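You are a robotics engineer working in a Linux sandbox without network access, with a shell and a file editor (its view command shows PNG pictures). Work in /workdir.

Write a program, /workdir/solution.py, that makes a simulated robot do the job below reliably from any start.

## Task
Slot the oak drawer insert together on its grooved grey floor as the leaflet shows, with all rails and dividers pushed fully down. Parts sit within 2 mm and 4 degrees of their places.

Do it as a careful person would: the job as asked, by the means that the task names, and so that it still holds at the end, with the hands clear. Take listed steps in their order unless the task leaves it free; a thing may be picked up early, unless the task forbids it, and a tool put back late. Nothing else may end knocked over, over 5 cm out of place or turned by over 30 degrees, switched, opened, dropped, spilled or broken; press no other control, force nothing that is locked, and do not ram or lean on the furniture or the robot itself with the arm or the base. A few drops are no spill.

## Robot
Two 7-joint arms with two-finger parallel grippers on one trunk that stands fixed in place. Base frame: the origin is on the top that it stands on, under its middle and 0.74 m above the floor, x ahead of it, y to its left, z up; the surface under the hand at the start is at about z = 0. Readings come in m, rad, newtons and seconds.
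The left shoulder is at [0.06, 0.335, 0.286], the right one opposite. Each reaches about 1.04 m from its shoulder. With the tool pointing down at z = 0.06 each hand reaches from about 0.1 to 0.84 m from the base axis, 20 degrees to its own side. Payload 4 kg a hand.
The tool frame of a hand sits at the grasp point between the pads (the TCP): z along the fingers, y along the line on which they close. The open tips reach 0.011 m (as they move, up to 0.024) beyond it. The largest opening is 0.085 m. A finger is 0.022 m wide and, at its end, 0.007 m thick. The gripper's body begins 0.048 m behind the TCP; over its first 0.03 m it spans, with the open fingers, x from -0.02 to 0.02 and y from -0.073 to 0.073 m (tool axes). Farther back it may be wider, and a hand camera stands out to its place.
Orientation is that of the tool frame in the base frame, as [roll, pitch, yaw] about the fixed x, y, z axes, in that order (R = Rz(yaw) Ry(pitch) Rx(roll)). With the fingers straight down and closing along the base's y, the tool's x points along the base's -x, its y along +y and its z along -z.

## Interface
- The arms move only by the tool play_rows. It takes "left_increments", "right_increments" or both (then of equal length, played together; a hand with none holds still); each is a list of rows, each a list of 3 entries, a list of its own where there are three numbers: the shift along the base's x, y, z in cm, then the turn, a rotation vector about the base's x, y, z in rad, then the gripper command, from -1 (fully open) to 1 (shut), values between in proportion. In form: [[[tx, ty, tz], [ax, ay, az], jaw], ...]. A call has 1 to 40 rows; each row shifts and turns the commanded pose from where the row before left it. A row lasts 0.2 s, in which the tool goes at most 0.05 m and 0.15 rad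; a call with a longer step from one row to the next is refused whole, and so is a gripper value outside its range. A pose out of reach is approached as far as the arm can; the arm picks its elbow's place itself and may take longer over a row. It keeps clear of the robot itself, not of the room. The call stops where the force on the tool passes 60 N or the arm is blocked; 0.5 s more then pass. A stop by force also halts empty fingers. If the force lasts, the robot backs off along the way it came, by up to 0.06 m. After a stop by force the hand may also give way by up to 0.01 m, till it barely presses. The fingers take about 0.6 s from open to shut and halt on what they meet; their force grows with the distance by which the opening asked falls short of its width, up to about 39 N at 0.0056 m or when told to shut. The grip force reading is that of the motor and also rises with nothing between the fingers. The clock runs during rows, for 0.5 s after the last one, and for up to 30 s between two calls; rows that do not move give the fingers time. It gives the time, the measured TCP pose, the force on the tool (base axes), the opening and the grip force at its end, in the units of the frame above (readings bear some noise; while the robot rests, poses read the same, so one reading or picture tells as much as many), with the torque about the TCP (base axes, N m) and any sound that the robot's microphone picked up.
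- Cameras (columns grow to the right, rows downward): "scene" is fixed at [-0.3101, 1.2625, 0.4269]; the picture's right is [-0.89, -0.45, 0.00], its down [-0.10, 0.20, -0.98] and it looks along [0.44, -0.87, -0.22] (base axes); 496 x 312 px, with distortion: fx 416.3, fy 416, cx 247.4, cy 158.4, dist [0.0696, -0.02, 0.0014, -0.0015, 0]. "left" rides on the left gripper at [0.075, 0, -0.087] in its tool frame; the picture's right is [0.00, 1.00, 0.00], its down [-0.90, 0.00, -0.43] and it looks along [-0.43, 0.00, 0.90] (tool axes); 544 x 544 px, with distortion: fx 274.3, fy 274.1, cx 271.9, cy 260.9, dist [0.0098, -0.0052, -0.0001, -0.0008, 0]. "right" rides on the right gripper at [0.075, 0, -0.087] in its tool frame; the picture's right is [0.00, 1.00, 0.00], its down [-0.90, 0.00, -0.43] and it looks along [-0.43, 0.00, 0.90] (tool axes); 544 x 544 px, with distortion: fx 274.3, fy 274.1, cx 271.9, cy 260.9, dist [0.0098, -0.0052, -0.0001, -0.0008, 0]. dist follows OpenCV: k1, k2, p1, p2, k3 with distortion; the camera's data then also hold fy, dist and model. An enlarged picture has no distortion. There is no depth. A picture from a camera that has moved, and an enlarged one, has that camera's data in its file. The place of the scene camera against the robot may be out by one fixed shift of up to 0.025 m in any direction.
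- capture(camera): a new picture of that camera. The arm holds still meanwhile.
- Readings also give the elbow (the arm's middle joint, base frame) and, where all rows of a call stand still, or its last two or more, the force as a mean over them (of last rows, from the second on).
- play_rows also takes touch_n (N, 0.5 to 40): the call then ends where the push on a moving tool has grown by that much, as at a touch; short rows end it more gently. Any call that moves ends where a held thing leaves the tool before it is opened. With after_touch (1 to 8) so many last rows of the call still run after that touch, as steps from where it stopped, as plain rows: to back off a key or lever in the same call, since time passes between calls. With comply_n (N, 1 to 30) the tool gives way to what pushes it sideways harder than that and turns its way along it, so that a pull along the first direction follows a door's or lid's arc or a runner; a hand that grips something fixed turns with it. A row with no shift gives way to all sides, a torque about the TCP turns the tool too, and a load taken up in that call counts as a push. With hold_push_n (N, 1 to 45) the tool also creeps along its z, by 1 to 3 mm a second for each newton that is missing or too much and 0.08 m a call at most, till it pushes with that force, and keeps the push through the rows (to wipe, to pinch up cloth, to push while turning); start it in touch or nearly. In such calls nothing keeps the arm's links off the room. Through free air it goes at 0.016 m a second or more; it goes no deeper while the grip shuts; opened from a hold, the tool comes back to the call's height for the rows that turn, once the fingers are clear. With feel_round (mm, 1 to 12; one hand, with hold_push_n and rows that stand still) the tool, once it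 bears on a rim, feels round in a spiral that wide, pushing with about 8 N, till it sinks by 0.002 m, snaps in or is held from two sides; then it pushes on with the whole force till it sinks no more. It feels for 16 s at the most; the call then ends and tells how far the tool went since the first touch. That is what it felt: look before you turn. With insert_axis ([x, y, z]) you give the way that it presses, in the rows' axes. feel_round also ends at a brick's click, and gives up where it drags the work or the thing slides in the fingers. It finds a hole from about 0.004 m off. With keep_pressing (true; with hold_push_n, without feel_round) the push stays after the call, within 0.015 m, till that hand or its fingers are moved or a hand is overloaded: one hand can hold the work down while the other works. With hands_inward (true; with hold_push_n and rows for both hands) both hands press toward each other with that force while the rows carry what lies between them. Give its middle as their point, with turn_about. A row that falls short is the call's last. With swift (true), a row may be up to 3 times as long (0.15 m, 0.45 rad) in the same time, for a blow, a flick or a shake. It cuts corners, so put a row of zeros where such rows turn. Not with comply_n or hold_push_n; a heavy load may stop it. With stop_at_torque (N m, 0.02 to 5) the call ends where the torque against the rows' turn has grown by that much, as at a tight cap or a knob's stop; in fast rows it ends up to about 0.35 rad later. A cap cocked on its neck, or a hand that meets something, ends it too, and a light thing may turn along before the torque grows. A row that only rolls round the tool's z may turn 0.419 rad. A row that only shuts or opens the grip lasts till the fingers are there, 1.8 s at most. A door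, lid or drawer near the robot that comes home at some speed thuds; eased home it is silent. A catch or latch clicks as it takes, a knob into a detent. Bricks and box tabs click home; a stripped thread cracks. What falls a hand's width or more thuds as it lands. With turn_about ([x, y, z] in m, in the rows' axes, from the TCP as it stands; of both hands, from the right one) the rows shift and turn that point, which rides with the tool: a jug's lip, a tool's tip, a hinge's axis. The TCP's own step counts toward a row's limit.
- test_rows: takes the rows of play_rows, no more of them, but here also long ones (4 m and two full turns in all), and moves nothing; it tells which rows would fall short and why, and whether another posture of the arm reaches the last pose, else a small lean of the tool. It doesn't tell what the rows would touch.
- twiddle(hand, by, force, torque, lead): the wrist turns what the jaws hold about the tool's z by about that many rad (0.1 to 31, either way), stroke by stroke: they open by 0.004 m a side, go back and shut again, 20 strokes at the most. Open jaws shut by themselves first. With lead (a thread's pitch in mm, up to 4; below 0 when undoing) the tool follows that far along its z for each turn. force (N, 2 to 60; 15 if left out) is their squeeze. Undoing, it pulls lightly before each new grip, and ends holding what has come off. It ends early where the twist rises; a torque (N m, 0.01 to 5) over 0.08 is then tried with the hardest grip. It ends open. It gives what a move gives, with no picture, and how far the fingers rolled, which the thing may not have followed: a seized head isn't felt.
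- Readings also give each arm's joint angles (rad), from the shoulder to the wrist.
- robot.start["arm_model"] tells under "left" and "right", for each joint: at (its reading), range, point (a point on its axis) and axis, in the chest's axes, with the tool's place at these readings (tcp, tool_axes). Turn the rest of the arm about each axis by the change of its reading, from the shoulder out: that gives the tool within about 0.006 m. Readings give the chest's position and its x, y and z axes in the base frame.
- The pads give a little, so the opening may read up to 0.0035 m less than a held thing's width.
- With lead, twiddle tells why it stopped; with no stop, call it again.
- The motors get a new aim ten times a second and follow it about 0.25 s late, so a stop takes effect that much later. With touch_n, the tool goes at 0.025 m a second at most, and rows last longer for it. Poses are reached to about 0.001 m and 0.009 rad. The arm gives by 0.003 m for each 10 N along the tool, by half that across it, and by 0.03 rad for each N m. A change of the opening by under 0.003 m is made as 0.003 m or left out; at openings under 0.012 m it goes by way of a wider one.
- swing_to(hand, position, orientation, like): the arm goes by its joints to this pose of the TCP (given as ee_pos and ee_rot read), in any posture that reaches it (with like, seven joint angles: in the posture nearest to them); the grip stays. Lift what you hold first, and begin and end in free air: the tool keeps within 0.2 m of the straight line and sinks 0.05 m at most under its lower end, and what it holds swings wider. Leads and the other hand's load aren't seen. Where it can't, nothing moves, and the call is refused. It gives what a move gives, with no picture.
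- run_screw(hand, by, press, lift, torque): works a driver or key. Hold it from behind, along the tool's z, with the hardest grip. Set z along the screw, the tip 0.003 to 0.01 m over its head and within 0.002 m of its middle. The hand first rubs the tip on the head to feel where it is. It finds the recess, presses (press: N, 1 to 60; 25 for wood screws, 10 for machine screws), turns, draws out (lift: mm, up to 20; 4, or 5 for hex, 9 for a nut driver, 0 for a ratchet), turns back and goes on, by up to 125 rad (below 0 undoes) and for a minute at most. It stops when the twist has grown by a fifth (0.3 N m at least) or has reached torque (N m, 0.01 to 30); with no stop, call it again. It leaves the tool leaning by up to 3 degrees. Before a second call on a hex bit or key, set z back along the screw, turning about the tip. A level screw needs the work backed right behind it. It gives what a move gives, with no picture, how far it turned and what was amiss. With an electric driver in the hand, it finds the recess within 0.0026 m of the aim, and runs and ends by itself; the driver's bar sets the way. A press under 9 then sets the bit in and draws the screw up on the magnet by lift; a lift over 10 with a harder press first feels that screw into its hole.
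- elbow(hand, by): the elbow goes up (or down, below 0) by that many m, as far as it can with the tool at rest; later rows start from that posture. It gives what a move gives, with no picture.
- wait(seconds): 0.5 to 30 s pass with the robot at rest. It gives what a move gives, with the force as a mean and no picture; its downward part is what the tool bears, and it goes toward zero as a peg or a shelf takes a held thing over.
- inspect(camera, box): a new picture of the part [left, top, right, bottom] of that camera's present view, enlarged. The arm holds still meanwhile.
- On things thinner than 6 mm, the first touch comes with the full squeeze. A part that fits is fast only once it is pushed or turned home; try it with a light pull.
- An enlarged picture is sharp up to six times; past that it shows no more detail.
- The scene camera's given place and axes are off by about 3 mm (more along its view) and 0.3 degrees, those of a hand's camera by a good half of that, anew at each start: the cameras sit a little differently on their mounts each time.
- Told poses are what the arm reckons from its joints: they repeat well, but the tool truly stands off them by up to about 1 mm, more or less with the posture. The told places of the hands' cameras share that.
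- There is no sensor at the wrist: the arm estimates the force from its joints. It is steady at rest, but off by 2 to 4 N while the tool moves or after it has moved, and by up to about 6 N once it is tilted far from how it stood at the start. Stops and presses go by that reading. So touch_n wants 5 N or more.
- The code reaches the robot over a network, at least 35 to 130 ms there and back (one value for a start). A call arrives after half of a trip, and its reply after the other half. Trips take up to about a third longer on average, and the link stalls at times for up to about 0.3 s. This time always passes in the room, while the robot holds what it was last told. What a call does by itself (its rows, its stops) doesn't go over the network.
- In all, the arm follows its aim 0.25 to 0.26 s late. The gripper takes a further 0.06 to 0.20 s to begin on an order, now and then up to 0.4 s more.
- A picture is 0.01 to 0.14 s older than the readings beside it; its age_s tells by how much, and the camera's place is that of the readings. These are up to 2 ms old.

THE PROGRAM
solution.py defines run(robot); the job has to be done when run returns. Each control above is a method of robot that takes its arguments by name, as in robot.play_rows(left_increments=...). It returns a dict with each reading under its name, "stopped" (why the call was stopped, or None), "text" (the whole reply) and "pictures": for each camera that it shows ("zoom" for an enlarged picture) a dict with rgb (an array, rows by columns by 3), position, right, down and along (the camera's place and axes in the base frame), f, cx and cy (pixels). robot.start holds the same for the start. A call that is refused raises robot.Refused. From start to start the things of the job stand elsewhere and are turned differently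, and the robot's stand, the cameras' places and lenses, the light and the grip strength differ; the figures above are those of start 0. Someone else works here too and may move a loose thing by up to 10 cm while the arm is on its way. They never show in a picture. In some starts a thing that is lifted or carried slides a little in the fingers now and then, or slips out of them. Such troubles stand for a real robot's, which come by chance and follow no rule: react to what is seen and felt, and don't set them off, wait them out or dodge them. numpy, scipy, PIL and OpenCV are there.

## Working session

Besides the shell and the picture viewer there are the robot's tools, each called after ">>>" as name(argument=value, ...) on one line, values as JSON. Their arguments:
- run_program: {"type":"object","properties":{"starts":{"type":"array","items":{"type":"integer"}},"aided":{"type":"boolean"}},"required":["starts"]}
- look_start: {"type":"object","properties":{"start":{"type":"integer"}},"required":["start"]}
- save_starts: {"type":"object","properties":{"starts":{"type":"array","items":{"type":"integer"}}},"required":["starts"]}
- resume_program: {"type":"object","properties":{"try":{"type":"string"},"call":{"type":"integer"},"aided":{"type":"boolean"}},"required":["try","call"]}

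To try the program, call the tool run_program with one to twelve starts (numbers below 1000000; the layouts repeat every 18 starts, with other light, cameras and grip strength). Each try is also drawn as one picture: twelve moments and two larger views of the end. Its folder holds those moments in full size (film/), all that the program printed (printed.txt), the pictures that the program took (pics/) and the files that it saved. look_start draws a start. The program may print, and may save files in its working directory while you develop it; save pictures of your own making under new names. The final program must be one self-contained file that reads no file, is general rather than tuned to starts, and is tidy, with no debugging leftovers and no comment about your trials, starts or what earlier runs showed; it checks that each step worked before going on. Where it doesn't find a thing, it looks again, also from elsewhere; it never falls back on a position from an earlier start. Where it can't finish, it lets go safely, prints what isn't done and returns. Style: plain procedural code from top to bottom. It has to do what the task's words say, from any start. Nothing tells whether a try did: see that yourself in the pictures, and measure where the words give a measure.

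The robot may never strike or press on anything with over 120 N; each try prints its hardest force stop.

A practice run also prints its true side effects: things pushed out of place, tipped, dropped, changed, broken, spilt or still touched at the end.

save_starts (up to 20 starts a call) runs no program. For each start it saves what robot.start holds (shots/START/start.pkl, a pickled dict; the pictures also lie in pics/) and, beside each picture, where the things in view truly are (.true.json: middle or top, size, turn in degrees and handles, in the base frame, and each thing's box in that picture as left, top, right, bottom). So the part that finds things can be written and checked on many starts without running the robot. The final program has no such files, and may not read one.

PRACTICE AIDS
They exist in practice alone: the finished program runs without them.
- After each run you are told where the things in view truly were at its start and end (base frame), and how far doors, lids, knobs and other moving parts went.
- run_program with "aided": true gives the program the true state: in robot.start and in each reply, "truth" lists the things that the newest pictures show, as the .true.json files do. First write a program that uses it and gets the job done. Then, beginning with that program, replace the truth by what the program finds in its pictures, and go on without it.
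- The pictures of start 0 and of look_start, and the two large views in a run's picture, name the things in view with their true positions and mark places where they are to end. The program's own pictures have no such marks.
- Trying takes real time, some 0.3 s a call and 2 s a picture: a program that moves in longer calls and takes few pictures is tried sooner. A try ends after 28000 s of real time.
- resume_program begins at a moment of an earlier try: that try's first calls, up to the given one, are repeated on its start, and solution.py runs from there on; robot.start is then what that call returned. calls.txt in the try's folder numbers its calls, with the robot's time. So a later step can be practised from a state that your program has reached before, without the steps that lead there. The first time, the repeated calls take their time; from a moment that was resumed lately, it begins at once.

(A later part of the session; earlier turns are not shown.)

```bash
cd /workdir && ls && ls src dev runs | head -100 && wc -l src/*
```

```text
dev
pics
runs
shots
solution.py
src
start0
summ.py
dev:
build.py
cache.py
collect.py
devhead.py
devtail.py
ex1.py
ex2.py
ex3.py
exA.py
kin_test.py
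layout0.pkl
layout1.pkl
layout10.pkl
layout11.pkl
layout12.pkl
layout13.pkl
layout14.pkl
layout15.pkl
layout16.pkl
layout17.pkl
layout2.pkl
layout3.pkl
layout4.pkl
layout5.pkl
layout6.pkl
layout7.pkl
layout8.pkl
layout9.pkl
lg.sh
lib.py
mini.py
mock.py
mont.py
t1.py
t2.py
t3.py
t4.py
t5.py
tools.py

runs:
002_start0
003_start14
004_start10
005_start0
006_start0
007_start0
007_start1
007_start10
007_start13
007_start17
007_start2
007_start4
007_start7
007_start8
008_start11
008_start12
008_start14
008_start15
008_start16
008_start3
008_start5
008_start6
008_start9
009_start3
009_start6
010_start10
010_start14
010_start2
010_start3

src:
00_head.py
10_geom.py
20_arm.py
30_shapes.py
40_view.py
45_fit.py
50_find.py
55_insert.py
60_move.py
65_survey.py
70_plan.py
80_work.py
90_run.py
   15 src/00_head.py
   49 src/10_geom.py
   75 src/20_arm.py
  158 src/30_shapes.py
  126 src/40_view.py
   79 src/45_fit.py
  220 src/50_find.py
   73 src/55_insert.py
  161 src/60_move.py
  129 src/65_survey.py
  166 src/70_plan.py
  145 src/80_work.py
   79 src/90_run.py
 1475 total
```

```bash
cd /workdir && cat src/00_head.py src/10_geom.py src/20_arm.py src/30_shapes.py
```

```text
"""Slots the oak drawer insert together on its grooved floor, in the leaflet's order.

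Lengths are in metres. A pose is a 4 x 4 matrix in the base frame. A part's own
frame has x along its length, y through its thickness and z toward its top edge.
"""
import functools
import itertools

import cv2
import numpy as np
from scipy.spatial.transform import Rotation

HANDS = ("left", "right")
OTHER = {"left": "right", "right": "left"}
X, Y, Z = np.eye(3)


# ---------------------------------------------------------------- poses

def pose(position=(0, 0, 0), turn=(0, 0, 0)):
    """A pose from a position and a rotation vector or matrix."""
    turn = np.asarray(turn, float)
    out = np.eye(4)
    out[:3, :3] = turn if turn.ndim == 2 else cv2.Rodrigues(turn)[0]
    out[:3, 3] = position
    return out


def inverse(frame):
    return pose(-frame[:3, :3].T @ frame[:3, 3], frame[:3, :3].T)


def carry(frame, points):
    return points @ frame[:3, :3].T + frame[:3, 3]


def raised(frame, height):
    return pose(Z * height) @ frame


def backed(tool, distance):
    return tool @ pose(-Z * distance)


def levelled(frame, height):
    return pose([*frame[:2, 3], height], np.arctan2(frame[1, 0], frame[0, 0]) * Z)


def unit(vectors):
    return vectors / np.maximum(np.linalg.norm(vectors, axis=-1, keepdims=True), 1e-12)


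def turn_between(start, end):
    return Rotation.from_matrix(end[:3, :3] @ start[:3, :3].T).as_rotvec()


def apart(first, second):
    """Distance and angle between two poses."""
    return (np.linalg.norm(first[:3, 3] - second[:3, 3]),
            np.linalg.norm(turn_between(first, second)))


def wrapped(angle):
    return (angle + np.pi) % (2 * np.pi) - np.pi


# ---------------------------------------------------------------- arm kinematics

def chain(arm, joints):
    """Tool poses, joint points and joint axes for rows of joint angles."""
    count = len(joints)
    turn = np.tile(np.eye(3), (count, 1, 1))
    shift = np.zeros((count, 3))
    points, axes = [], []
    for k in range(7):
        points.append(turn @ arm["point"][k] + shift)
        axes.append(turn @ arm["axis"][k])
        step = Rotation.from_rotvec(np.outer(joints[:, k] - arm["at"][k], arm["axis"][k]))
        turn = turn @ step.as_matrix()
        shift = points[-1] - turn @ arm["point"][k]
    tools = np.tile(np.eye(4), (count, 1, 1))
    tools[:, :3, :3] = turn @ arm["tool"][:3, :3]
    tools[:, :3, 3] = turn @ arm["tool"][:3, 3] + shift
    return tools, np.stack(points, 1), np.stack(axes, 1)


def read_arm(start, hand):
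    """The arm's model in the base frame, restated with all joints at zero."""
    told = start["arm_model"][hand]
    chest = pose(start["chest position"], np.array(start["chest axes"]).T)
    arm = {"at": np.array(told["at"]), "point": carry(chest, np.array(told["point"])),
           "axis": unit(np.array(told["axis"])) @ chest[:3, :3].T,
           "tool": chest @ pose(told["tcp"], Rotation.from_matrix(
               np.array(told["tool_axes"]).T).as_matrix())}
    tools, points, axes = chain(arm, np.zeros((1, 7)))
    return {"at": np.zeros(7), "point": points[0], "axis": axes[0], "tool": tools[0],
            "range": np.array(told["range"])}


def settle_joints(arm, tools, joints, weights, rounds=8):
    """Moves joint angles until they give the tool poses; also tells which did."""
    for _ in range(rounds):
        now, points, axes = chain(arm, joints)
        twist = Rotation.from_matrix(tools[:, :3, :3] @ now[:, :3, :3].transpose(0, 2, 1))
        miss = np.hstack([tools[:, :3, 3] - now[:, :3, 3], 0.3 * twist.as_rotvec()])
        rates = np.concatenate([np.cross(axes, now[:, None, :3, 3] - points), 0.3 * axes], 2)
        rates = rates * weights[:, None]
        gram = rates.transpose(0, 2, 1) @ rates + 1e-5 * np.eye(6)
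        step = (rates @ np.linalg.solve(gram, miss[..., None]))[..., 0] * weights
        joints = joints + np.clip(step, -0.3, 0.3)
    return joints, np.linalg.norm(miss, axis=1) < 0.001


def joint_room(arm, joints):
    """How far the joints stay from their stops and from a stretched elbow or wrist, in rad."""
    room = np.minimum(joints - arm["range"][:, 0], arm["range"][:, 1] - joints)
    return np.minimum(room.min(1), np.minimum(joints[:, 3] - 0.35, joints[:, 5] - 0.15))


def postures(arm, tools):
    """Elbow-up joint angles for tool poses, with their room (below 0: out of reach)."""
    tools = np.asarray(tools)
    point, axis = arm["point"], arm["axis"]
    upper, fore = point[3, 2] - point[1, 2], point[5, 2] - point[3, 2]
    wrist = tools[:, :3, 3] - tools[:, :3, 2] * (arm["tool"][2, 3] - point[5, 2]) - point[1]
    span = np.clip(np.linalg.norm(wrist, axis=1), 0.15, upper + fore - 0.002)
    joints = np.zeros((len(tools), 7))
    joints[:, 0] = np.arctan2(wrist[:, 1], wrist[:, 0]) * np.sign(axis[0, 2])
    joints[:, 1] = (np.arctan2(np.hypot(wrist[:, 0], wrist[:, 1]), wrist[:, 2])
                    - np.arccos((upper ** 2 + span ** 2 - fore ** 2) / (2 * upper * span)))
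    joints[:, 3] = np.arccos((span ** 2 - upper ** 2 - fore ** 2) / (2 * upper * fore))
    home = arm["tool"][:3, :3]
    rest = home @ chain(arm, joints)[0][:, :3, :3].transpose(0, 2, 1) @ tools[:, :3, :3] @ home.T
    joints[:, 4] = np.arctan2(rest[:, 1, 2], rest[:, 0, 2]) * np.sign(axis[4, 2])
    joints[:, 5] = np.arccos(np.clip(rest[:, 2, 2], -1, 1))
    joints[:, 6] = np.arctan2(rest[:, 2, 1], -rest[:, 2, 0]) * np.sign(axis[6, 2])
    joints, met = settle_joints(arm, tools, joints, np.array([1, 1, 0, 1, 1, 1, 1.0]))
    joints = wrapped(joints)
    return joints, np.where(met, joint_room(arm, joints), -1.0)


# ---------------------------------------------------------------- shapes

def inside(boxes, points):
    points = points[..., None, :]
    return ((points > boxes[:, 0]) & (points < boxes[:, 1])).all(-1).any(-1)


def box_distance(boxes, points):
    """Distance from each point to the nearest box, below 0 within one."""
    beyond = np.maximum(boxes[:, 0] - points[..., None, :], points[..., None, :] - boxes[:, 1])
    outer = np.sqrt((np.maximum(beyond, 0) ** 2).sum(-1))
    return (outer + np.minimum(beyond.max(-1), 0)).min(-1)


def edges_of(boxes, step):
    """Short pieces of all edges of a solid, each with the normals of its two faces."""
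    ticks = [np.unique(boxes[..., axis].round(6)) for axis in range(3)]
    signs = np.array([[1, 1], [1, -1], [-1, 1], [-1, -1]])
    found = {key: [] for key in ("point", "along", "faces", "convex", "length")}
    for axis in range(3):
        order = np.roll([0, 1, 2], -axis)
        along, across = np.eye(3)[axis], np.eye(3)[order[1:]]
        cuts = np.unique(np.concatenate(
            [np.linspace(low, high, max(1, round((high - low) / step)) + 1)
             for low, high in zip(ticks[axis], ticks[axis][1:])]))
        piece, first, second = (grid.ravel() for grid in np.meshgrid(
            np.arange(len(cuts) - 1), ticks[order[1]], ticks[order[2]]))
        points = np.outer((cuts[piece] + cuts[piece + 1]) / 2, along) + np.c_[first, second] @ across
        solid = inside(boxes, points[:, None] + 1e-5 * signs @ across)
        keep = solid.sum(1) % 2 == 1
        found["point"].append(points[keep])
        found["along"].append(np.tile(along, (keep.sum(), 1)))
        found["faces"].append(-(solid[keep] @ signs)[..., None] * across)
        found["convex"].append(solid[keep].sum(1) == 1)
        found["length"].append(np.diff(cuts)[piece[keep]])
    return {key: np.concatenate(values) for key, values in found.items()}


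def shape_of(spans, step=6):
    """A solid from boxes given as (x from, x to, y from, y to, z from, z to) in mm."""
    boxes = np.array(spans, float).reshape(-1, 3, 2).transpose(0, 2, 1) / 1000
    bounds = np.array([boxes[:, 0].min(0), boxes[:, 1].max(0)])
    return {"boxes": boxes, "bounds": bounds, "half": (bounds[1] - bounds[0]) / 2,
            "fine": edges_of(boxes, step / 1000), "coarse": edges_of(boxes, 2.5 * step / 1000)}


def strip(length, height, notches):
    """A 12 mm strip with notches (middle, width, depth); a depth below 0 cuts from beneath."""
    spans, done, top = [], -length / 2, height / 2
    for middle, width, depth in sorted(notches):
        spans.append((done, middle - width / 2, -6, 6, -top, top))
        done = middle + width / 2
        spans.append((done - width, done, -6, 6, -top - min(depth, 0), top - max(depth, 0)))
    spans.append((done, length / 2, -6, 6, -top, top))
    return shape_of([span for span in spans if span[1] - span[0] > 0.01])


def grooved_floor():
    walls = [-150] + [x + side * 6.6 for x in GROOVES for side in (-1, 1)] + [150]
    lands = [(low, high, -106.7, 106.7, 2, 6) for low, high in zip(walls[::2], walls[1::2])]
    return shape_of([(-150, 150, -112, 112, -6, 2), (-150, 150, -112, -106.7, 2, 6),
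                     (-150, 150, 106.7, 112, 2, 6)] + lands, 8)


def rack(slots):
    lugs = [(x - 12, x + 12, y + side - 3, y + side + 3, 9, 17)
            for x, y in slots for side in (-10, 10)]
    return shape_of([(-160, 160, -105, 105, 0, 9)] + lugs, 10)


GROOVES = (-125, 35, 125)
SHAPES = {
    "cross rail": strip(212, 49, [(x, 13, 23) for x in (-90, -30, 30, 90)]),
    "long rail": strip(296, 45, [(x, 13, -23) for x in GROOVES]
                       + [(x, 13, 14.4) for x in (-70, -20, 80)]),
    "divider": strip(72, 45, [(x, 12.6, -31) for x in (-29.7, 29.7)]),
    "floor": grooved_floor(),
    "long rack": rack(itertools.product((-100, 100), (-75, -25, 25, 75))),
    "cross rack": rack([(-116, -75)] + list(itertools.product((-116, -15, 105), (-25, 25, 75)))),
    "leaflet": shape_of([(-210, 210, 0, 3, 0, 297)], 10),
    "stand": shape_of([(-225, 225, 3, 200, -100, 300)], 40),
    "wall": shape_of([(-500, 500, 190, 300, 0, 440)], 100),
    "trunk": shape_of([(-60, 50, -50, 50, 0, 300), (10, 110, 285, 385, 0, 330),
                       (10, 110, -385, -285, 0, 330)], 40),
}
PARTS = ("cross rail", "long rail", "divider")
LEAFLET_LEAN = 0.49

MOUNT_GIVE = np.array([0.0015] * 3 + [0.003] * 3)
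VIEW_GIVE = np.array([0.0005] * 3 + [0.002] * 3)
FREE = np.array([0.01] * 3 + [0.2] * 3)
LEVEL = np.array([0.01, 0.01, 0.0001, 0.0003, 0.0003, 0.1])
STANDING = np.array([0.01, 0.004, 0.002, 0.01, 0.02, 0.02])


def thing_of(kind, frame):
    give = FREE if kind in PARTS else STANDING if kind == "leaflet" else LEVEL
    return {"kind": kind, "shape": SHAPES[kind], "frame": frame, "give": give}


def without(things, *others):
    return [thing for thing in things if all(thing is not other for other in others)]


def gap_to(thing, points):
    return box_distance(thing["shape"]["boxes"], carry(inverse(thing["frame"]), points))


def outline(thing):
    return carry(thing["frame"], thing["shape"]["fine"]["point"])


def overlap(first, second):
    """Whether two things claim the same room."""
    for one, other in ((first, second), (second, first)):
        edges = one["shape"]["fine"]
        core = carry(one["frame"], edges["point"] - 0.003 * edges["faces"].sum(1))
        if np.mean(gap_to(other, core) < -0.001) > 0.04:
            return True
    return False


def clearance(first, second):
    """The least distance between two things, below 0 where they cut into each other."""
    least = 0.05
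    for one, other in ((first, second), (second, first)):
        edges = one["shape"]["fine"]
        points = carry(inverse(other["frame"]) @ one["frame"], edges["point"][edges["convex"]])
        points = points[box_distance(other["shape"]["bounds"][None], points) < least]
        if len(points):
            least = min(least, box_distance(other["shape"]["boxes"], points).min())
    return least


def tip_of(gap):
    """How far the fingertips reach beyond the grasp point at this opening."""
    return np.sqrt(0.057 ** 2 - (gap / 2 - 0.0047) ** 2) - 0.033


@functools.cache
def hand_shape(gap_mm):
    inner, tip = gap_mm / 2, 1000 * tip_of(gap_mm / 1000)
    finger = [(-11, 11, inner, inner + thick, tip - top, tip - bottom)
              for thick, bottom, top in ((7.5, 0, 6), (13, 6, 14), (18, 14, 24), (24, 24, 35))]
    finger += [(-18, 18, inner, inner + 33, -47, tip - 35),
               (-18, 18, min(inner - 1, 12), inner, -47, tip - 44)]
    mirrored = [(a, b, -d, -c, e, f) for a, b, c, d, e, f in finger]
    wide = 64 + inner / 4.5
    return shape_of(finger + mirrored + [
        (-20, 20, -wide, wide, -90, -47), (-45, 45, -45, 45, -350, -90),
        (-57, -45, -18, 18, -120, -82), (45, 98, -45, 45, -180, -113),
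        (62, 98, -22, 22, -113, -80)], 14)


def hand_at(tool, gap):
    return {"kind": "hand", "shape": hand_shape(round(gap * 1000)), "frame": tool}
```

```bash
cd /workdir && cat src/40_view.py src/45_fit.py src/50_find.py
```

```text
# ---------------------------------------------------------------- pictures

def make_view(picture, hand, mount):
    """A picture with its camera's pose, corrected by what is known of the mount."""
    axes = Rotation.from_matrix(np.array([picture[k] for k in ("right", "down", "along")]).T)
    image = cv2.GaussianBlur(np.float32(picture["rgb"]), (0, 0), 0.8)
    slope = np.linalg.norm(image[:, 1:] - image[:, :-1], axis=2) / (image[:, 1:].mean(2) + 60)
    return {"frame": pose(picture["position"], axes.as_matrix()) @ mount, "hand": hand,
            "f": picture["f"], "centre": np.array([picture["cx"], picture["cy"]]) - 0.5,
            "image": image, "grain": max(np.median(slope), 0.003), "blocks": []}


def pixels(view, local):
    return local[..., :2] / np.maximum(local[..., 2:], 0.02) * view["f"] + view["centre"]


def in_picture(view, spots, border=3):
    return ((spots > border) & (spots < len(view["image"]) - 1 - border)).all(-1)


def heading(local, along):
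    """Direction in the picture of edges given in camera axes; its length is their foreshortening."""
    return along[..., :2] - local[..., :2] * along[..., 2:] / np.maximum(local[..., 2:], 0.02)


def rays(view, spots):
    local = np.concatenate([(spots - view["centre"]) / view["f"], np.ones_like(spots[..., :1])], -1)
    return local @ view["frame"][:3, :3].T


def on_level(view, spots, height):
    ray, eye = rays(view, spots), view["frame"][:3, 3]
    return eye + ray * ((height - eye[2]) / np.minimum(ray[..., 2], -0.05))[..., None]


def pierced(boxes, eye, points):
    """Whether the straight line from the eye to each point passes through one of the boxes."""
    way = points - eye
    cuts = (boxes - eye) / np.where(np.abs(way) < 1e-9, 1e-9, way)[:, None, None]
    enter, leave = cuts.min(2).max(2), cuts.max(2).min(2)
    return ((enter < leave) & (enter < 1) & (leave > 0)).any(1)


def hidden(view, points, things):
    """Which points lie behind one of the things or behind the robot's hand."""
    out = np.zeros(len(points), bool)
    for thing in things + view["blocks"]:
        back, shape = inverse(thing["frame"]), thing["shape"]
        eye, local = carry(back, view["frame"][:3, 3]), carry(back, points)
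        near = np.flatnonzero(~out & pierced(shape["bounds"][None], eye, local))
        if len(near):
            out[near] = pierced(shape["boxes"], eye, local[near])
    return out


def seen_edges(view, thing, others):
    """Indices of the thing's edge pieces that this view shows."""
    edges = thing["shape"]["fine"]
    points = carry(thing["frame"], edges["point"] + 0.0001 * edges["faces"].sum(1))
    local = carry(inverse(view["frame"]), points)
    index = np.flatnonzero(in_picture(view, pixels(view, local), 6) & (local[:, 2] > 0.03))
    return index[~hidden(view, points[index], [thing] + without(others, thing))]


def edge_maps(view):
    """For each of 12 directions, how near each pixel is to an edge that runs that way."""
    if "maps" in view:
        return view["maps"]
    image = view["image"]
    light = cv2.blur(image.mean(2), (5, 5)) + 60
    u, v = np.meshgrid(np.arange(-7, 8.0), np.arange(-7, 8.0))
    angles = np.arange(12) * np.pi / 12
    power = []
    for angle in angles:
        along, across = u * np.cos(angle) + v * np.sin(angle), v * np.cos(angle) - u * np.sin(angle)
        kernel = across * np.exp(-along ** 2 / 14 - across ** 2 / 1.3)
        slope = cv2.filter2D(image, -1, kernel / (kernel * across).sum())
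        power.append(np.sqrt(cv2.transform(slope * slope, np.ones((1, 3)))) / light)
    power = np.array(power)
    way, best = power.argmax(0), power.max(0)
    u, v = np.meshgrid(*[np.arange(len(image), dtype=np.float32)] * 2)
    du, dv = np.float32(-np.sin(angles))[way], np.float32(np.cos(angles))[way]
    crest = np.all([best >= cv2.remap(best, u + s * du, v + s * dv, cv2.INTER_LINEAR)
                    for s in (-1, 1)], 0)
    ridge = crest * best ** 2 / (best ** 2 + (2.5 * view["grain"]) ** 2)
    maps = []
    for k in range(12):
        layer = np.uint8(255 * ridge * np.array([1, 0.8] + [0] * 9 + [0.8])[(way - k) % 12])
        spread = layer
        for size, share in ((3, 0.9), (5, 0.55), (7, 0.2)):
            disc = cv2.getStructuringElement(cv2.MORPH_ELLIPSE, (size, size))
            spread = np.maximum(spread, np.uint8(cv2.dilate(layer, disc) * share))
        maps.append(spread)
    view["maps"] = np.array(maps)
    return view["maps"]


def edge_evidence(view, local, along):
    """How well edge pieces (camera axes) lie on edges of the picture, and how much each counts."""
    spots, way = pixels(view, local), heading(local, along)
    layer = np.rint(np.arctan2(way[..., 1], way[..., 0]) * (12 / np.pi)).astype(np.int32) % 12
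    weight = in_picture(view, spots) * np.minimum(np.hypot(way[..., 0], way[..., 1]), 1)
    spots = np.clip(spots + 0.5, 0, len(view["image"]) - 1).astype(np.int32)
    return edge_maps(view)[layer, spots[..., 1], spots[..., 0]] / np.float32(255), weight


def edge_offsets(view, spots, way, reach):
    """Distance across each edge piece to the likeliest edge in the picture, and its clearness."""
    steps = np.arange(-np.ceil(2 * reach) - 2, np.ceil(2 * reach) + 3)
    across = way[:, ::-1] * [-1, 1]
    grid = (spots[:, None, None] + steps[:, None] * across[:, None, None]
            + np.array([-2.4, -1.2, 0, 1.2, 2.4])[:, None, None] * way[:, None, None])
    grid = np.float32(grid.reshape(len(spots), -1, 2))
    colours = cv2.remap(view["image"], grid, None, cv2.INTER_LINEAR, borderMode=cv2.BORDER_REPLICATE)
    colours = colours.reshape(len(spots), 5, -1, 3).mean(1)
    slope = np.linalg.norm(colours[:, 2:] - colours[:, :-2], axis=2) / 2
    before, here, after = slope[:, :-2], slope[:, 1:-1], slope[:, 2:]
    crest = (here > before) & (here >= after)
    place = steps[2:-2] + (after - before) / np.maximum(2 * (2 * here - before - after), 1e-6) * crest
    contrast = crest * here / (colours[:, 2:-2].mean(2) + 60) / (2.5 * view["grain"])
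    clear = contrast ** 2 / (contrast ** 2 + 1)
    pick = (clear * contrast ** 0.3 * np.exp(-0.5 * (place / reach) ** 2)).argmax(1)
    rows = np.arange(len(spots))
    return place[rows, pick], clear[rows, pick], across


# ---------------------------------------------------------------- fitting shapes to pictures

def nudge(step):
    return pose(step[:3], step[3:])


def measure_edges(view, thing, index, reach):
    """Offsets (px) of the picture's edges from the thing's, with their rates of change."""
    edges = thing["shape"]["fine"]
    relative = inverse(view["frame"]) @ thing["frame"]
    local = carry(relative, edges["point"][index])
    way = heading(local, edges["along"][index] @ relative[:3, :3].T)
    offset, clear, across = edge_offsets(view, pixels(view, local), unit(way), reach)
    pull = np.c_[across, -(across * local[:, :2]).sum(1) / local[:, 2]] * view["f"] / local[:, 2:]
    own = pull @ relative[:3, :3]
    return {"offset": offset, "clear": clear,
            "length": edges["length"][index] * np.minimum(np.linalg.norm(way, axis=1), 1),
            "thing": np.c_[own, np.cross(edges["point"][index], own)],
            "view": -np.c_[pull, np.cross(local, pull)]}


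def fit(views, things, others=(), reaches=(4, 3, 2, 1.5, 1, 1), slack=None, mounts=None):
    """Moves the things until their edges lie on those in the pictures.

    A thing's "give" (m and rad, own axes) tells how far it may be from where it stands. With
    slack the cameras' poses may give as well, and with mounts the hands' mounts are learnt."""
    scene = list(things) + without(others, *things)
    gives = [thing["give"] for thing in things]
    gives += [np.full(6, 1e-7) if slack is None else slack] * len(views)
    gives += [np.full(6, 1e-7) if mounts is None else MOUNT_GIVE] * len(HANDS)
    stiffness = 1 / np.concatenate(gives) ** 2
    moved = np.zeros(len(stiffness))
    for turn, reach in enumerate(reaches):
        if turn % 3 == 0:
            shown = [[seen_edges(view, thing, scene) for thing in things] for view in views]
        terms = []
        for (v, view), (t, thing) in itertools.product(enumerate(views), enumerate(things)):
            if len(shown[v][t]):
                found = measure_edges(view, thing, shown[v][t], reach)
                blocks = [t, len(things) + v, len(things) + len(views) + HANDS.index(view["hand"])]
                columns = (6 * np.array(blocks)[:, None] + np.arange(6)).ravel()
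                terms.append((found, columns, np.c_[found["thing"], found["view"], found["view"]]))
        step = np.zeros(len(stiffness))
        for _ in range(3):
            normal, right = np.diag(stiffness), -stiffness * moved
            for found, columns, rates in terms:
                miss = (found["offset"] - rates @ step[columns]) / (0.7 * reach)
                weight = found["clear"] * found["length"] / 0.006 / reach ** 2 / (1 + miss ** 2) ** 2
                normal[np.ix_(columns, columns)] += rates.T @ (rates * weight[:, None])
                right[columns] += rates.T @ (weight * found["offset"])
            step = np.linalg.solve(normal, right)
        moved += step
        steps = step.reshape(-1, 6)
        for thing, change in zip(things, steps):
            thing["frame"] = thing["frame"] @ nudge(change)
        for view, change in zip(views, steps[len(things):]):
            view["frame"] = view["frame"] @ nudge(change + steps[HANDS.index(view["hand"]) - 2])
    if mounts is not None:
        for hand, change in zip(HANDS, moved.reshape(-1, 6)[-2:]):
            mounts[hand] = mounts[hand] @ nudge(change)


def match(views, thing, others=()):
    """The share of the thing's visible edges that the pictures bear out, and their length.

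    The share is low if either the lengthwise edges or the other ones are not borne out."""
    good, total = np.zeros(2), np.full(2, 1e-6)
    for view in views:
        index = seen_edges(view, thing, others)
        if len(index):
            found = measure_edges(view, thing, index, 1.2)
            group = np.int32(thing["shape"]["fine"]["along"][index, 0])
            hit = found["clear"] * np.exp(-0.5 * (found["offset"] / 1.2) ** 2)
            good += np.bincount(group, found["length"] * hit, 2)
            total += np.bincount(group, found["length"], 2)
    share = good.sum() / total.sum()
    return min(share, 0.1 + ((good + 0.02 * share) / (total + 0.02)).min()), total.sum()


# ---------------------------------------------------------------- finding things

def segments(view):
    """Straight edges of a picture as pairs of pixels."""
    if "segments" not in view:
        image = np.log(view["image"] + 25)
        red = cv2.GaussianBlur(image[..., 0] - image[..., 1], (0, 0), 0.8)
        found = [np.zeros((0, 2, 2))]
        for layer in ((image.mean(2) - 3.3) * 110, (red - np.median(red)) * 500 + 110):
            lines = cv2.createLineSegmentDetector(0, 0.8, 0.6, 1.0).detect(
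                np.uint8(np.clip(layer, 0, 255)))[0]
            found += [] if lines is None else [lines.reshape(-1, 2, 2)]
        ends = np.concatenate(found)
        view["segments"] = ends[np.linalg.norm(ends[:, 1] - ends[:, 0], axis=1) > 22]
    return view["segments"]


def line_frame(ends):
    along = unit(ends[1] - ends[0])
    across = unit(np.cross(Z, along))
    return pose(ends.mean(0), np.array([along, across, np.cross(along, across)]).T)


def support(views, edges, frames):
    """For many poses of a shape, the length of edge that the pictures bear out, less the rest."""
    total = np.zeros(len(frames))
    point, along = np.float32(edges["point"]), np.float32(edges["along"])
    heights = (edges["faces"] * edges["point"][:, None]).sum(2)
    for view in views:
        relative = np.float32(inverse(view["frame"]) @ frames)
        turn, shift = relative[:, :3, :3].transpose(0, 2, 1), relative[:, None, :3, 3]
        eye = -(shift @ relative[:, :3, :3])[:, 0]
        facing = [eye @ edges["faces"][:, k].T > heights[:, k] for k in (0, 1)]
        seen = np.where(edges["convex"], facing[0] | facing[1], facing[0] & facing[1])
        evidence, weight = edge_evidence(view, point @ turn + shift, along @ turn)
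        total += ((evidence - 0.35) * weight * seen) @ edges["length"]
    return total


def slid(frames, play, step=0.002):
    """The poses shifted along their line's direction by up to the play."""
    slides = np.arange(-round(play / step), round(play / step) + 1) * step
    shifts = np.tile(np.eye(4), (len(slides), 1, 1, 1))
    shifts[:, 0, 0, 3] = slides
    return (shifts @ frames).reshape(-1, 4, 4)


def facing_views(views, points):
    return [view for view in views
            if in_picture(view, pixels(view, carry(inverse(view["frame"]), points))).any()]


def find_fixture(views, kind, known):
    """The best pose for the floor, a rack or the leaflet, tried along the longest level edges."""
    shape = SHAPES[kind]
    if kind == "leaflet":
        level = 0.003
        sides = [pose(turn=[0, 0, k * np.pi]) @ pose(turn=[-LEAFLET_LEAN, 0, 0]) for k in (0, 1)]
    else:
        level = 2 * shape["half"][2] if kind == "floor" else 0.009
        top = shape["boxes"][:, 1, 2].min() if "rack" in kind else shape["half"][2]
        sides = [pose(turn=[0, 0, flip * np.pi]) @ pose([0, shape["half"][1 - k % 2], -top],
                                                        [0, 0, k * np.pi / 2])
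                 for k in range(4) for flip in (0, 1)]
    lines = np.concatenate([on_level(view, segments(view), level) for view in views])
    lines = lines[(lines[..., 0] > 0).all(1) & (np.abs(lines[..., :2]) < 0.8).all((1, 2))]
    if kind == "leaflet":
        lines = lines[np.abs(unit(lines[:, 1] - lines[:, 0])[:, 1]) > 0.8]
    for thing in known:
        lines = lines[gap_to(thing, lines).max(1) > 0.006]
    lengths = np.linalg.norm(lines[:, 1] - lines[:, 0], axis=1)
    ranked = []
    for ends, length in zip(lines[lengths > 0.07], lengths[lengths > 0.07]):
        piece = {"point": np.outer(np.linspace(-0.45, 0.45, 10) * length, X),
                 "along": np.tile(X, (10, 1)), "faces": np.tile(Z, (10, 2, 1)),
                 "convex": np.ones(10, bool), "length": np.full(10, length / 10)}
        ranked.append((support(views, piece, line_frame(ends)[None])[0], length, line_frame(ends)))
    tried, best = [], (0.0, None)
    for _, length, frame in sorted(ranked, key=lambda entry: -entry[0]):
        back = inverse(frame)
        if any(abs(carry(back, t[:3, 3])[1]) < 0.005 and abs(t[:3, 0] @ frame[:3, 1]) < 0.04
               for t in tried):
            continue
        tried.append(frame)
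        frames = frame @ slid(np.array(sides), max(shape["half"][0] - length / 2, 0) + 0.006, 0.004)
        if kind == "leaflet":
            frames = frames[frames[:, 0, 1] > 0]
        scores = support(facing_views(views, frame[None, :3, 3]), shape["coarse"], frames)
        thing = thing_of(kind, frames[scores.argmax()])
        fit(views, [thing], known, (4, 2, 1))
        share, length = match(views, thing, known)
        if (share - 0.4) * length > best[0] and not any(overlap(thing, other) for other in known):
            best = ((share - 0.4) * length, thing)
        if len(tried) == 12:
            break
    return best[1]


def space_lines(views):
    """Straight edges in space: those of each picture, at the heights that suit the others."""
    heights = np.arange(0.004, 0.11, 0.002)
    shares = np.linspace(0.05, 0.95, 10)
    first, last = (grid.ravel() for grid in np.meshgrid(*[np.arange(len(heights))] * 2))
    levels = np.rint(np.outer(first, 1 - shares) + np.outer(last, shares)).astype(int)
    found = []
    for view in views:
        ends = segments(view)
        spots = ends[:, :1] + shares[:, None] * (ends[:, 1:] - ends[:, :1])
        points = on_level(view, spots[:, :, None], heights)
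        along = unit(points[:, -1:] - points[:, :1])
        votes, voters = np.zeros(points.shape[:3]), np.full(points.shape[:3], 1.0)
        for other in views:
            if other is not view:
                evidence, weight = edge_evidence(other, carry(inverse(other["frame"]), points),
                                                 along @ other["frame"][:3, :3])
                votes, voters = votes + evidence * weight, voters + weight
        length = np.linalg.norm(points[:, -1, 20] - points[:, 0, 20], axis=1) / 0.9
        slope = np.abs(heights[first] - heights[last]) / length[:, None]
        scores = (votes / voters)[:, np.arange(10), levels].mean(2)
        scores -= 0.1 * slope + 0.03 * (slope > 0) + (slope > 0.8)
        for k in np.flatnonzero((length > 0.025) & (length < 0.31)):
            for _ in range(2):
                pick = scores[k].argmax()
                if scores[k, pick] > 0.33:
                    found.append((scores[k, pick] * length[k] ** 0.3,
                                  on_level(view, ends[k], heights[[first[pick], last[pick]]])))
                scores[k, np.abs(first + last - first[pick] - last[pick]) < 8] = 0
    return [ends for _, ends in sorted(found, key=lambda entry: -entry[0])]


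def cross_sections(views, frame, length, height):
    """The likeliest ways for a strip to lie with one of its upper edges on a line."""
    rolls = np.arange(0, 2 * np.pi, np.pi / 30)
    frames = np.array([pose(turn=[roll, 0, 0]) @ pose([0, side * 0.006, -height / 2])
                       for side in (1, -1) for roll in rolls])
    corners = np.array([[0, y, z] for y in (-1, 1) for z in (-1, 1)])
    points = (np.outer(np.linspace(-0.4, 0.4, 6) * length, X)[:, None]
              + corners * [0, 0.006, height / 2]).reshape(-1, 3)
    edges = {"point": points, "along": np.tile(X, (24, 1)), "convex": np.ones(24, bool),
             "faces": np.tile(corners[:, None] * np.array([Y, Z]), (6, 1, 1)), "length": np.ones(24)}
    lowest = ((frame @ frames)[:, 2, :3] @ points.T).min(1) + (frame @ frames)[:, 2, 3]
    frames = frames[(frames[:, 2, 3] < 0) & (lowest > -0.006 - 0.5 * length * abs(frame[2, 0]))]
    if not len(frames):
        return []
    scores = support(views, edges, frame @ frames) + 0.5 * (np.abs(frames[:, 2, 1:3]).max(1) > 0.999)
    best = frames[scores.argmax()]
    far = np.linalg.norm(frames[:, :3, 3] - best[:3, 3], axis=1) > 0.008
    return [best] + ([frames[far][scores[far].argmax()]] if far.any() else [])


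FLIPS = {"cross rail": (0, 1), "long rail": (0, 1, 2, 3), "divider": (0, 1)}
HALF_TURNS = np.array([np.diag(d + [1.0]) for d in ([1, 1, 1], [1, -1, -1], [-1, -1, 1], [-1, 1, -1])])


def best_of(views, thing, others, frames, reaches=(2, 1.5, 1)):
    """Fits the thing from each of the poses and keeps the best fit, the first one in doubt."""
    options = [dict(thing, frame=frame) for frame in frames]
    scores = []
    for option in options:
        fit(views, [option], others, reaches)
        share, length = match(views, option, others)
        scores.append((share - 0.5) * length * (1 if scores else 1.02))
    thing["frame"] = options[int(np.argmax(scores))]["frame"]


def polish(views, thing, others):
    """Settles which way round a part lies, and how it leans where its lower edges are dim."""
    best_of(views, thing, others, [thing["frame"] @ HALF_TURNS[k] for k in FLIPS[thing["kind"]]])
    frame = thing["frame"]
    lean = np.arctan2(frame[2, 1], frame[2, 2])
    ridge = pose(Z * thing["shape"]["half"][2] * np.cos(lean))
    rolls = [np.round(lean / (np.pi / 2)) * np.pi / 2 - lean, 0, -0.07, 0.07]
    best_of(views, thing, others, [frame @ ridge @ pose(turn=roll * X) @ inverse(ridge) for roll in rolls])


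def find_parts(views, wanted, known):
    """Looks for the wanted number of each kind of part among the edges nothing else explains."""
    found, tried = [], []
    for ends in space_lines(views):
        if ends[:, 0].mean() < 0:
            continue
        sure = [thing for thing in found if thing["share"] > 0.7]
        if all(sum(t["kind"] == kind for t in sure) >= count for kind, count in wanted.items()):
            break
        if any(gap_to(thing, ends).max() < 0.004 for thing in known + sure):
            continue
        if any(np.linalg.norm(t - e, axis=1).max() < 0.004 for t in tried for e in (ends, ends[::-1])):
            continue
        tried.append(ends)
        frame, length = line_frame(ends), np.linalg.norm(ends[1] - ends[0])
        watching = facing_views(views, ends)
        guesses = []
        for kind in wanted:
            half = SHAPES[kind]["half"]
            sections = cross_sections(watching, frame, length, 2 * half[2])
            if length < 2 * half[0] + 0.012 and sections:
                frames = np.array([s @ HALF_TURNS[k] for s in sections for k in FLIPS[kind]])
                frames = frame @ slid(frames, max(half[0] - length / 2, 0) + 0.004, 0.003)
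                scores = support(watching, SHAPES[kind]["coarse"], frames)
                guesses.append((scores.max(), thing_of(kind, frames[scores.argmax()])))
        for score, thing in guesses:
            if score > 0.012 * len(watching):
                fit(watching, [thing], known + sure, (3, 2, 1.5, 1))
                thing["share"], shown = match(views, thing, known + sure)
                thing["worth"] = (thing["share"] - 0.5) * shown
                enough = shown > 0.3 * thing["shape"]["fine"]["length"].sum()
                if thing["share"] > 0.6 and enough and outline(thing)[:, 2].min() > -0.004:
                    found = sorted(found + [thing], key=lambda t: -t["worth"])
                    found = [t for k, t in enumerate(found)
                             if not any(overlap(t, other) for other in known + found[:k])]
        if len(tried) > 300:
            break
    chosen = [thing for kind, count in wanted.items()
              for thing in [t for t in found if t["kind"] == kind][:count]]
    for thing in chosen:
        polish(views, thing, known + without(chosen, thing))
    note('tried',len(tried),[(t['kind'][0],round(float(t['share']),2),round(float(t['worth']),2)) for t in found])  # DEV
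    return chosen
```

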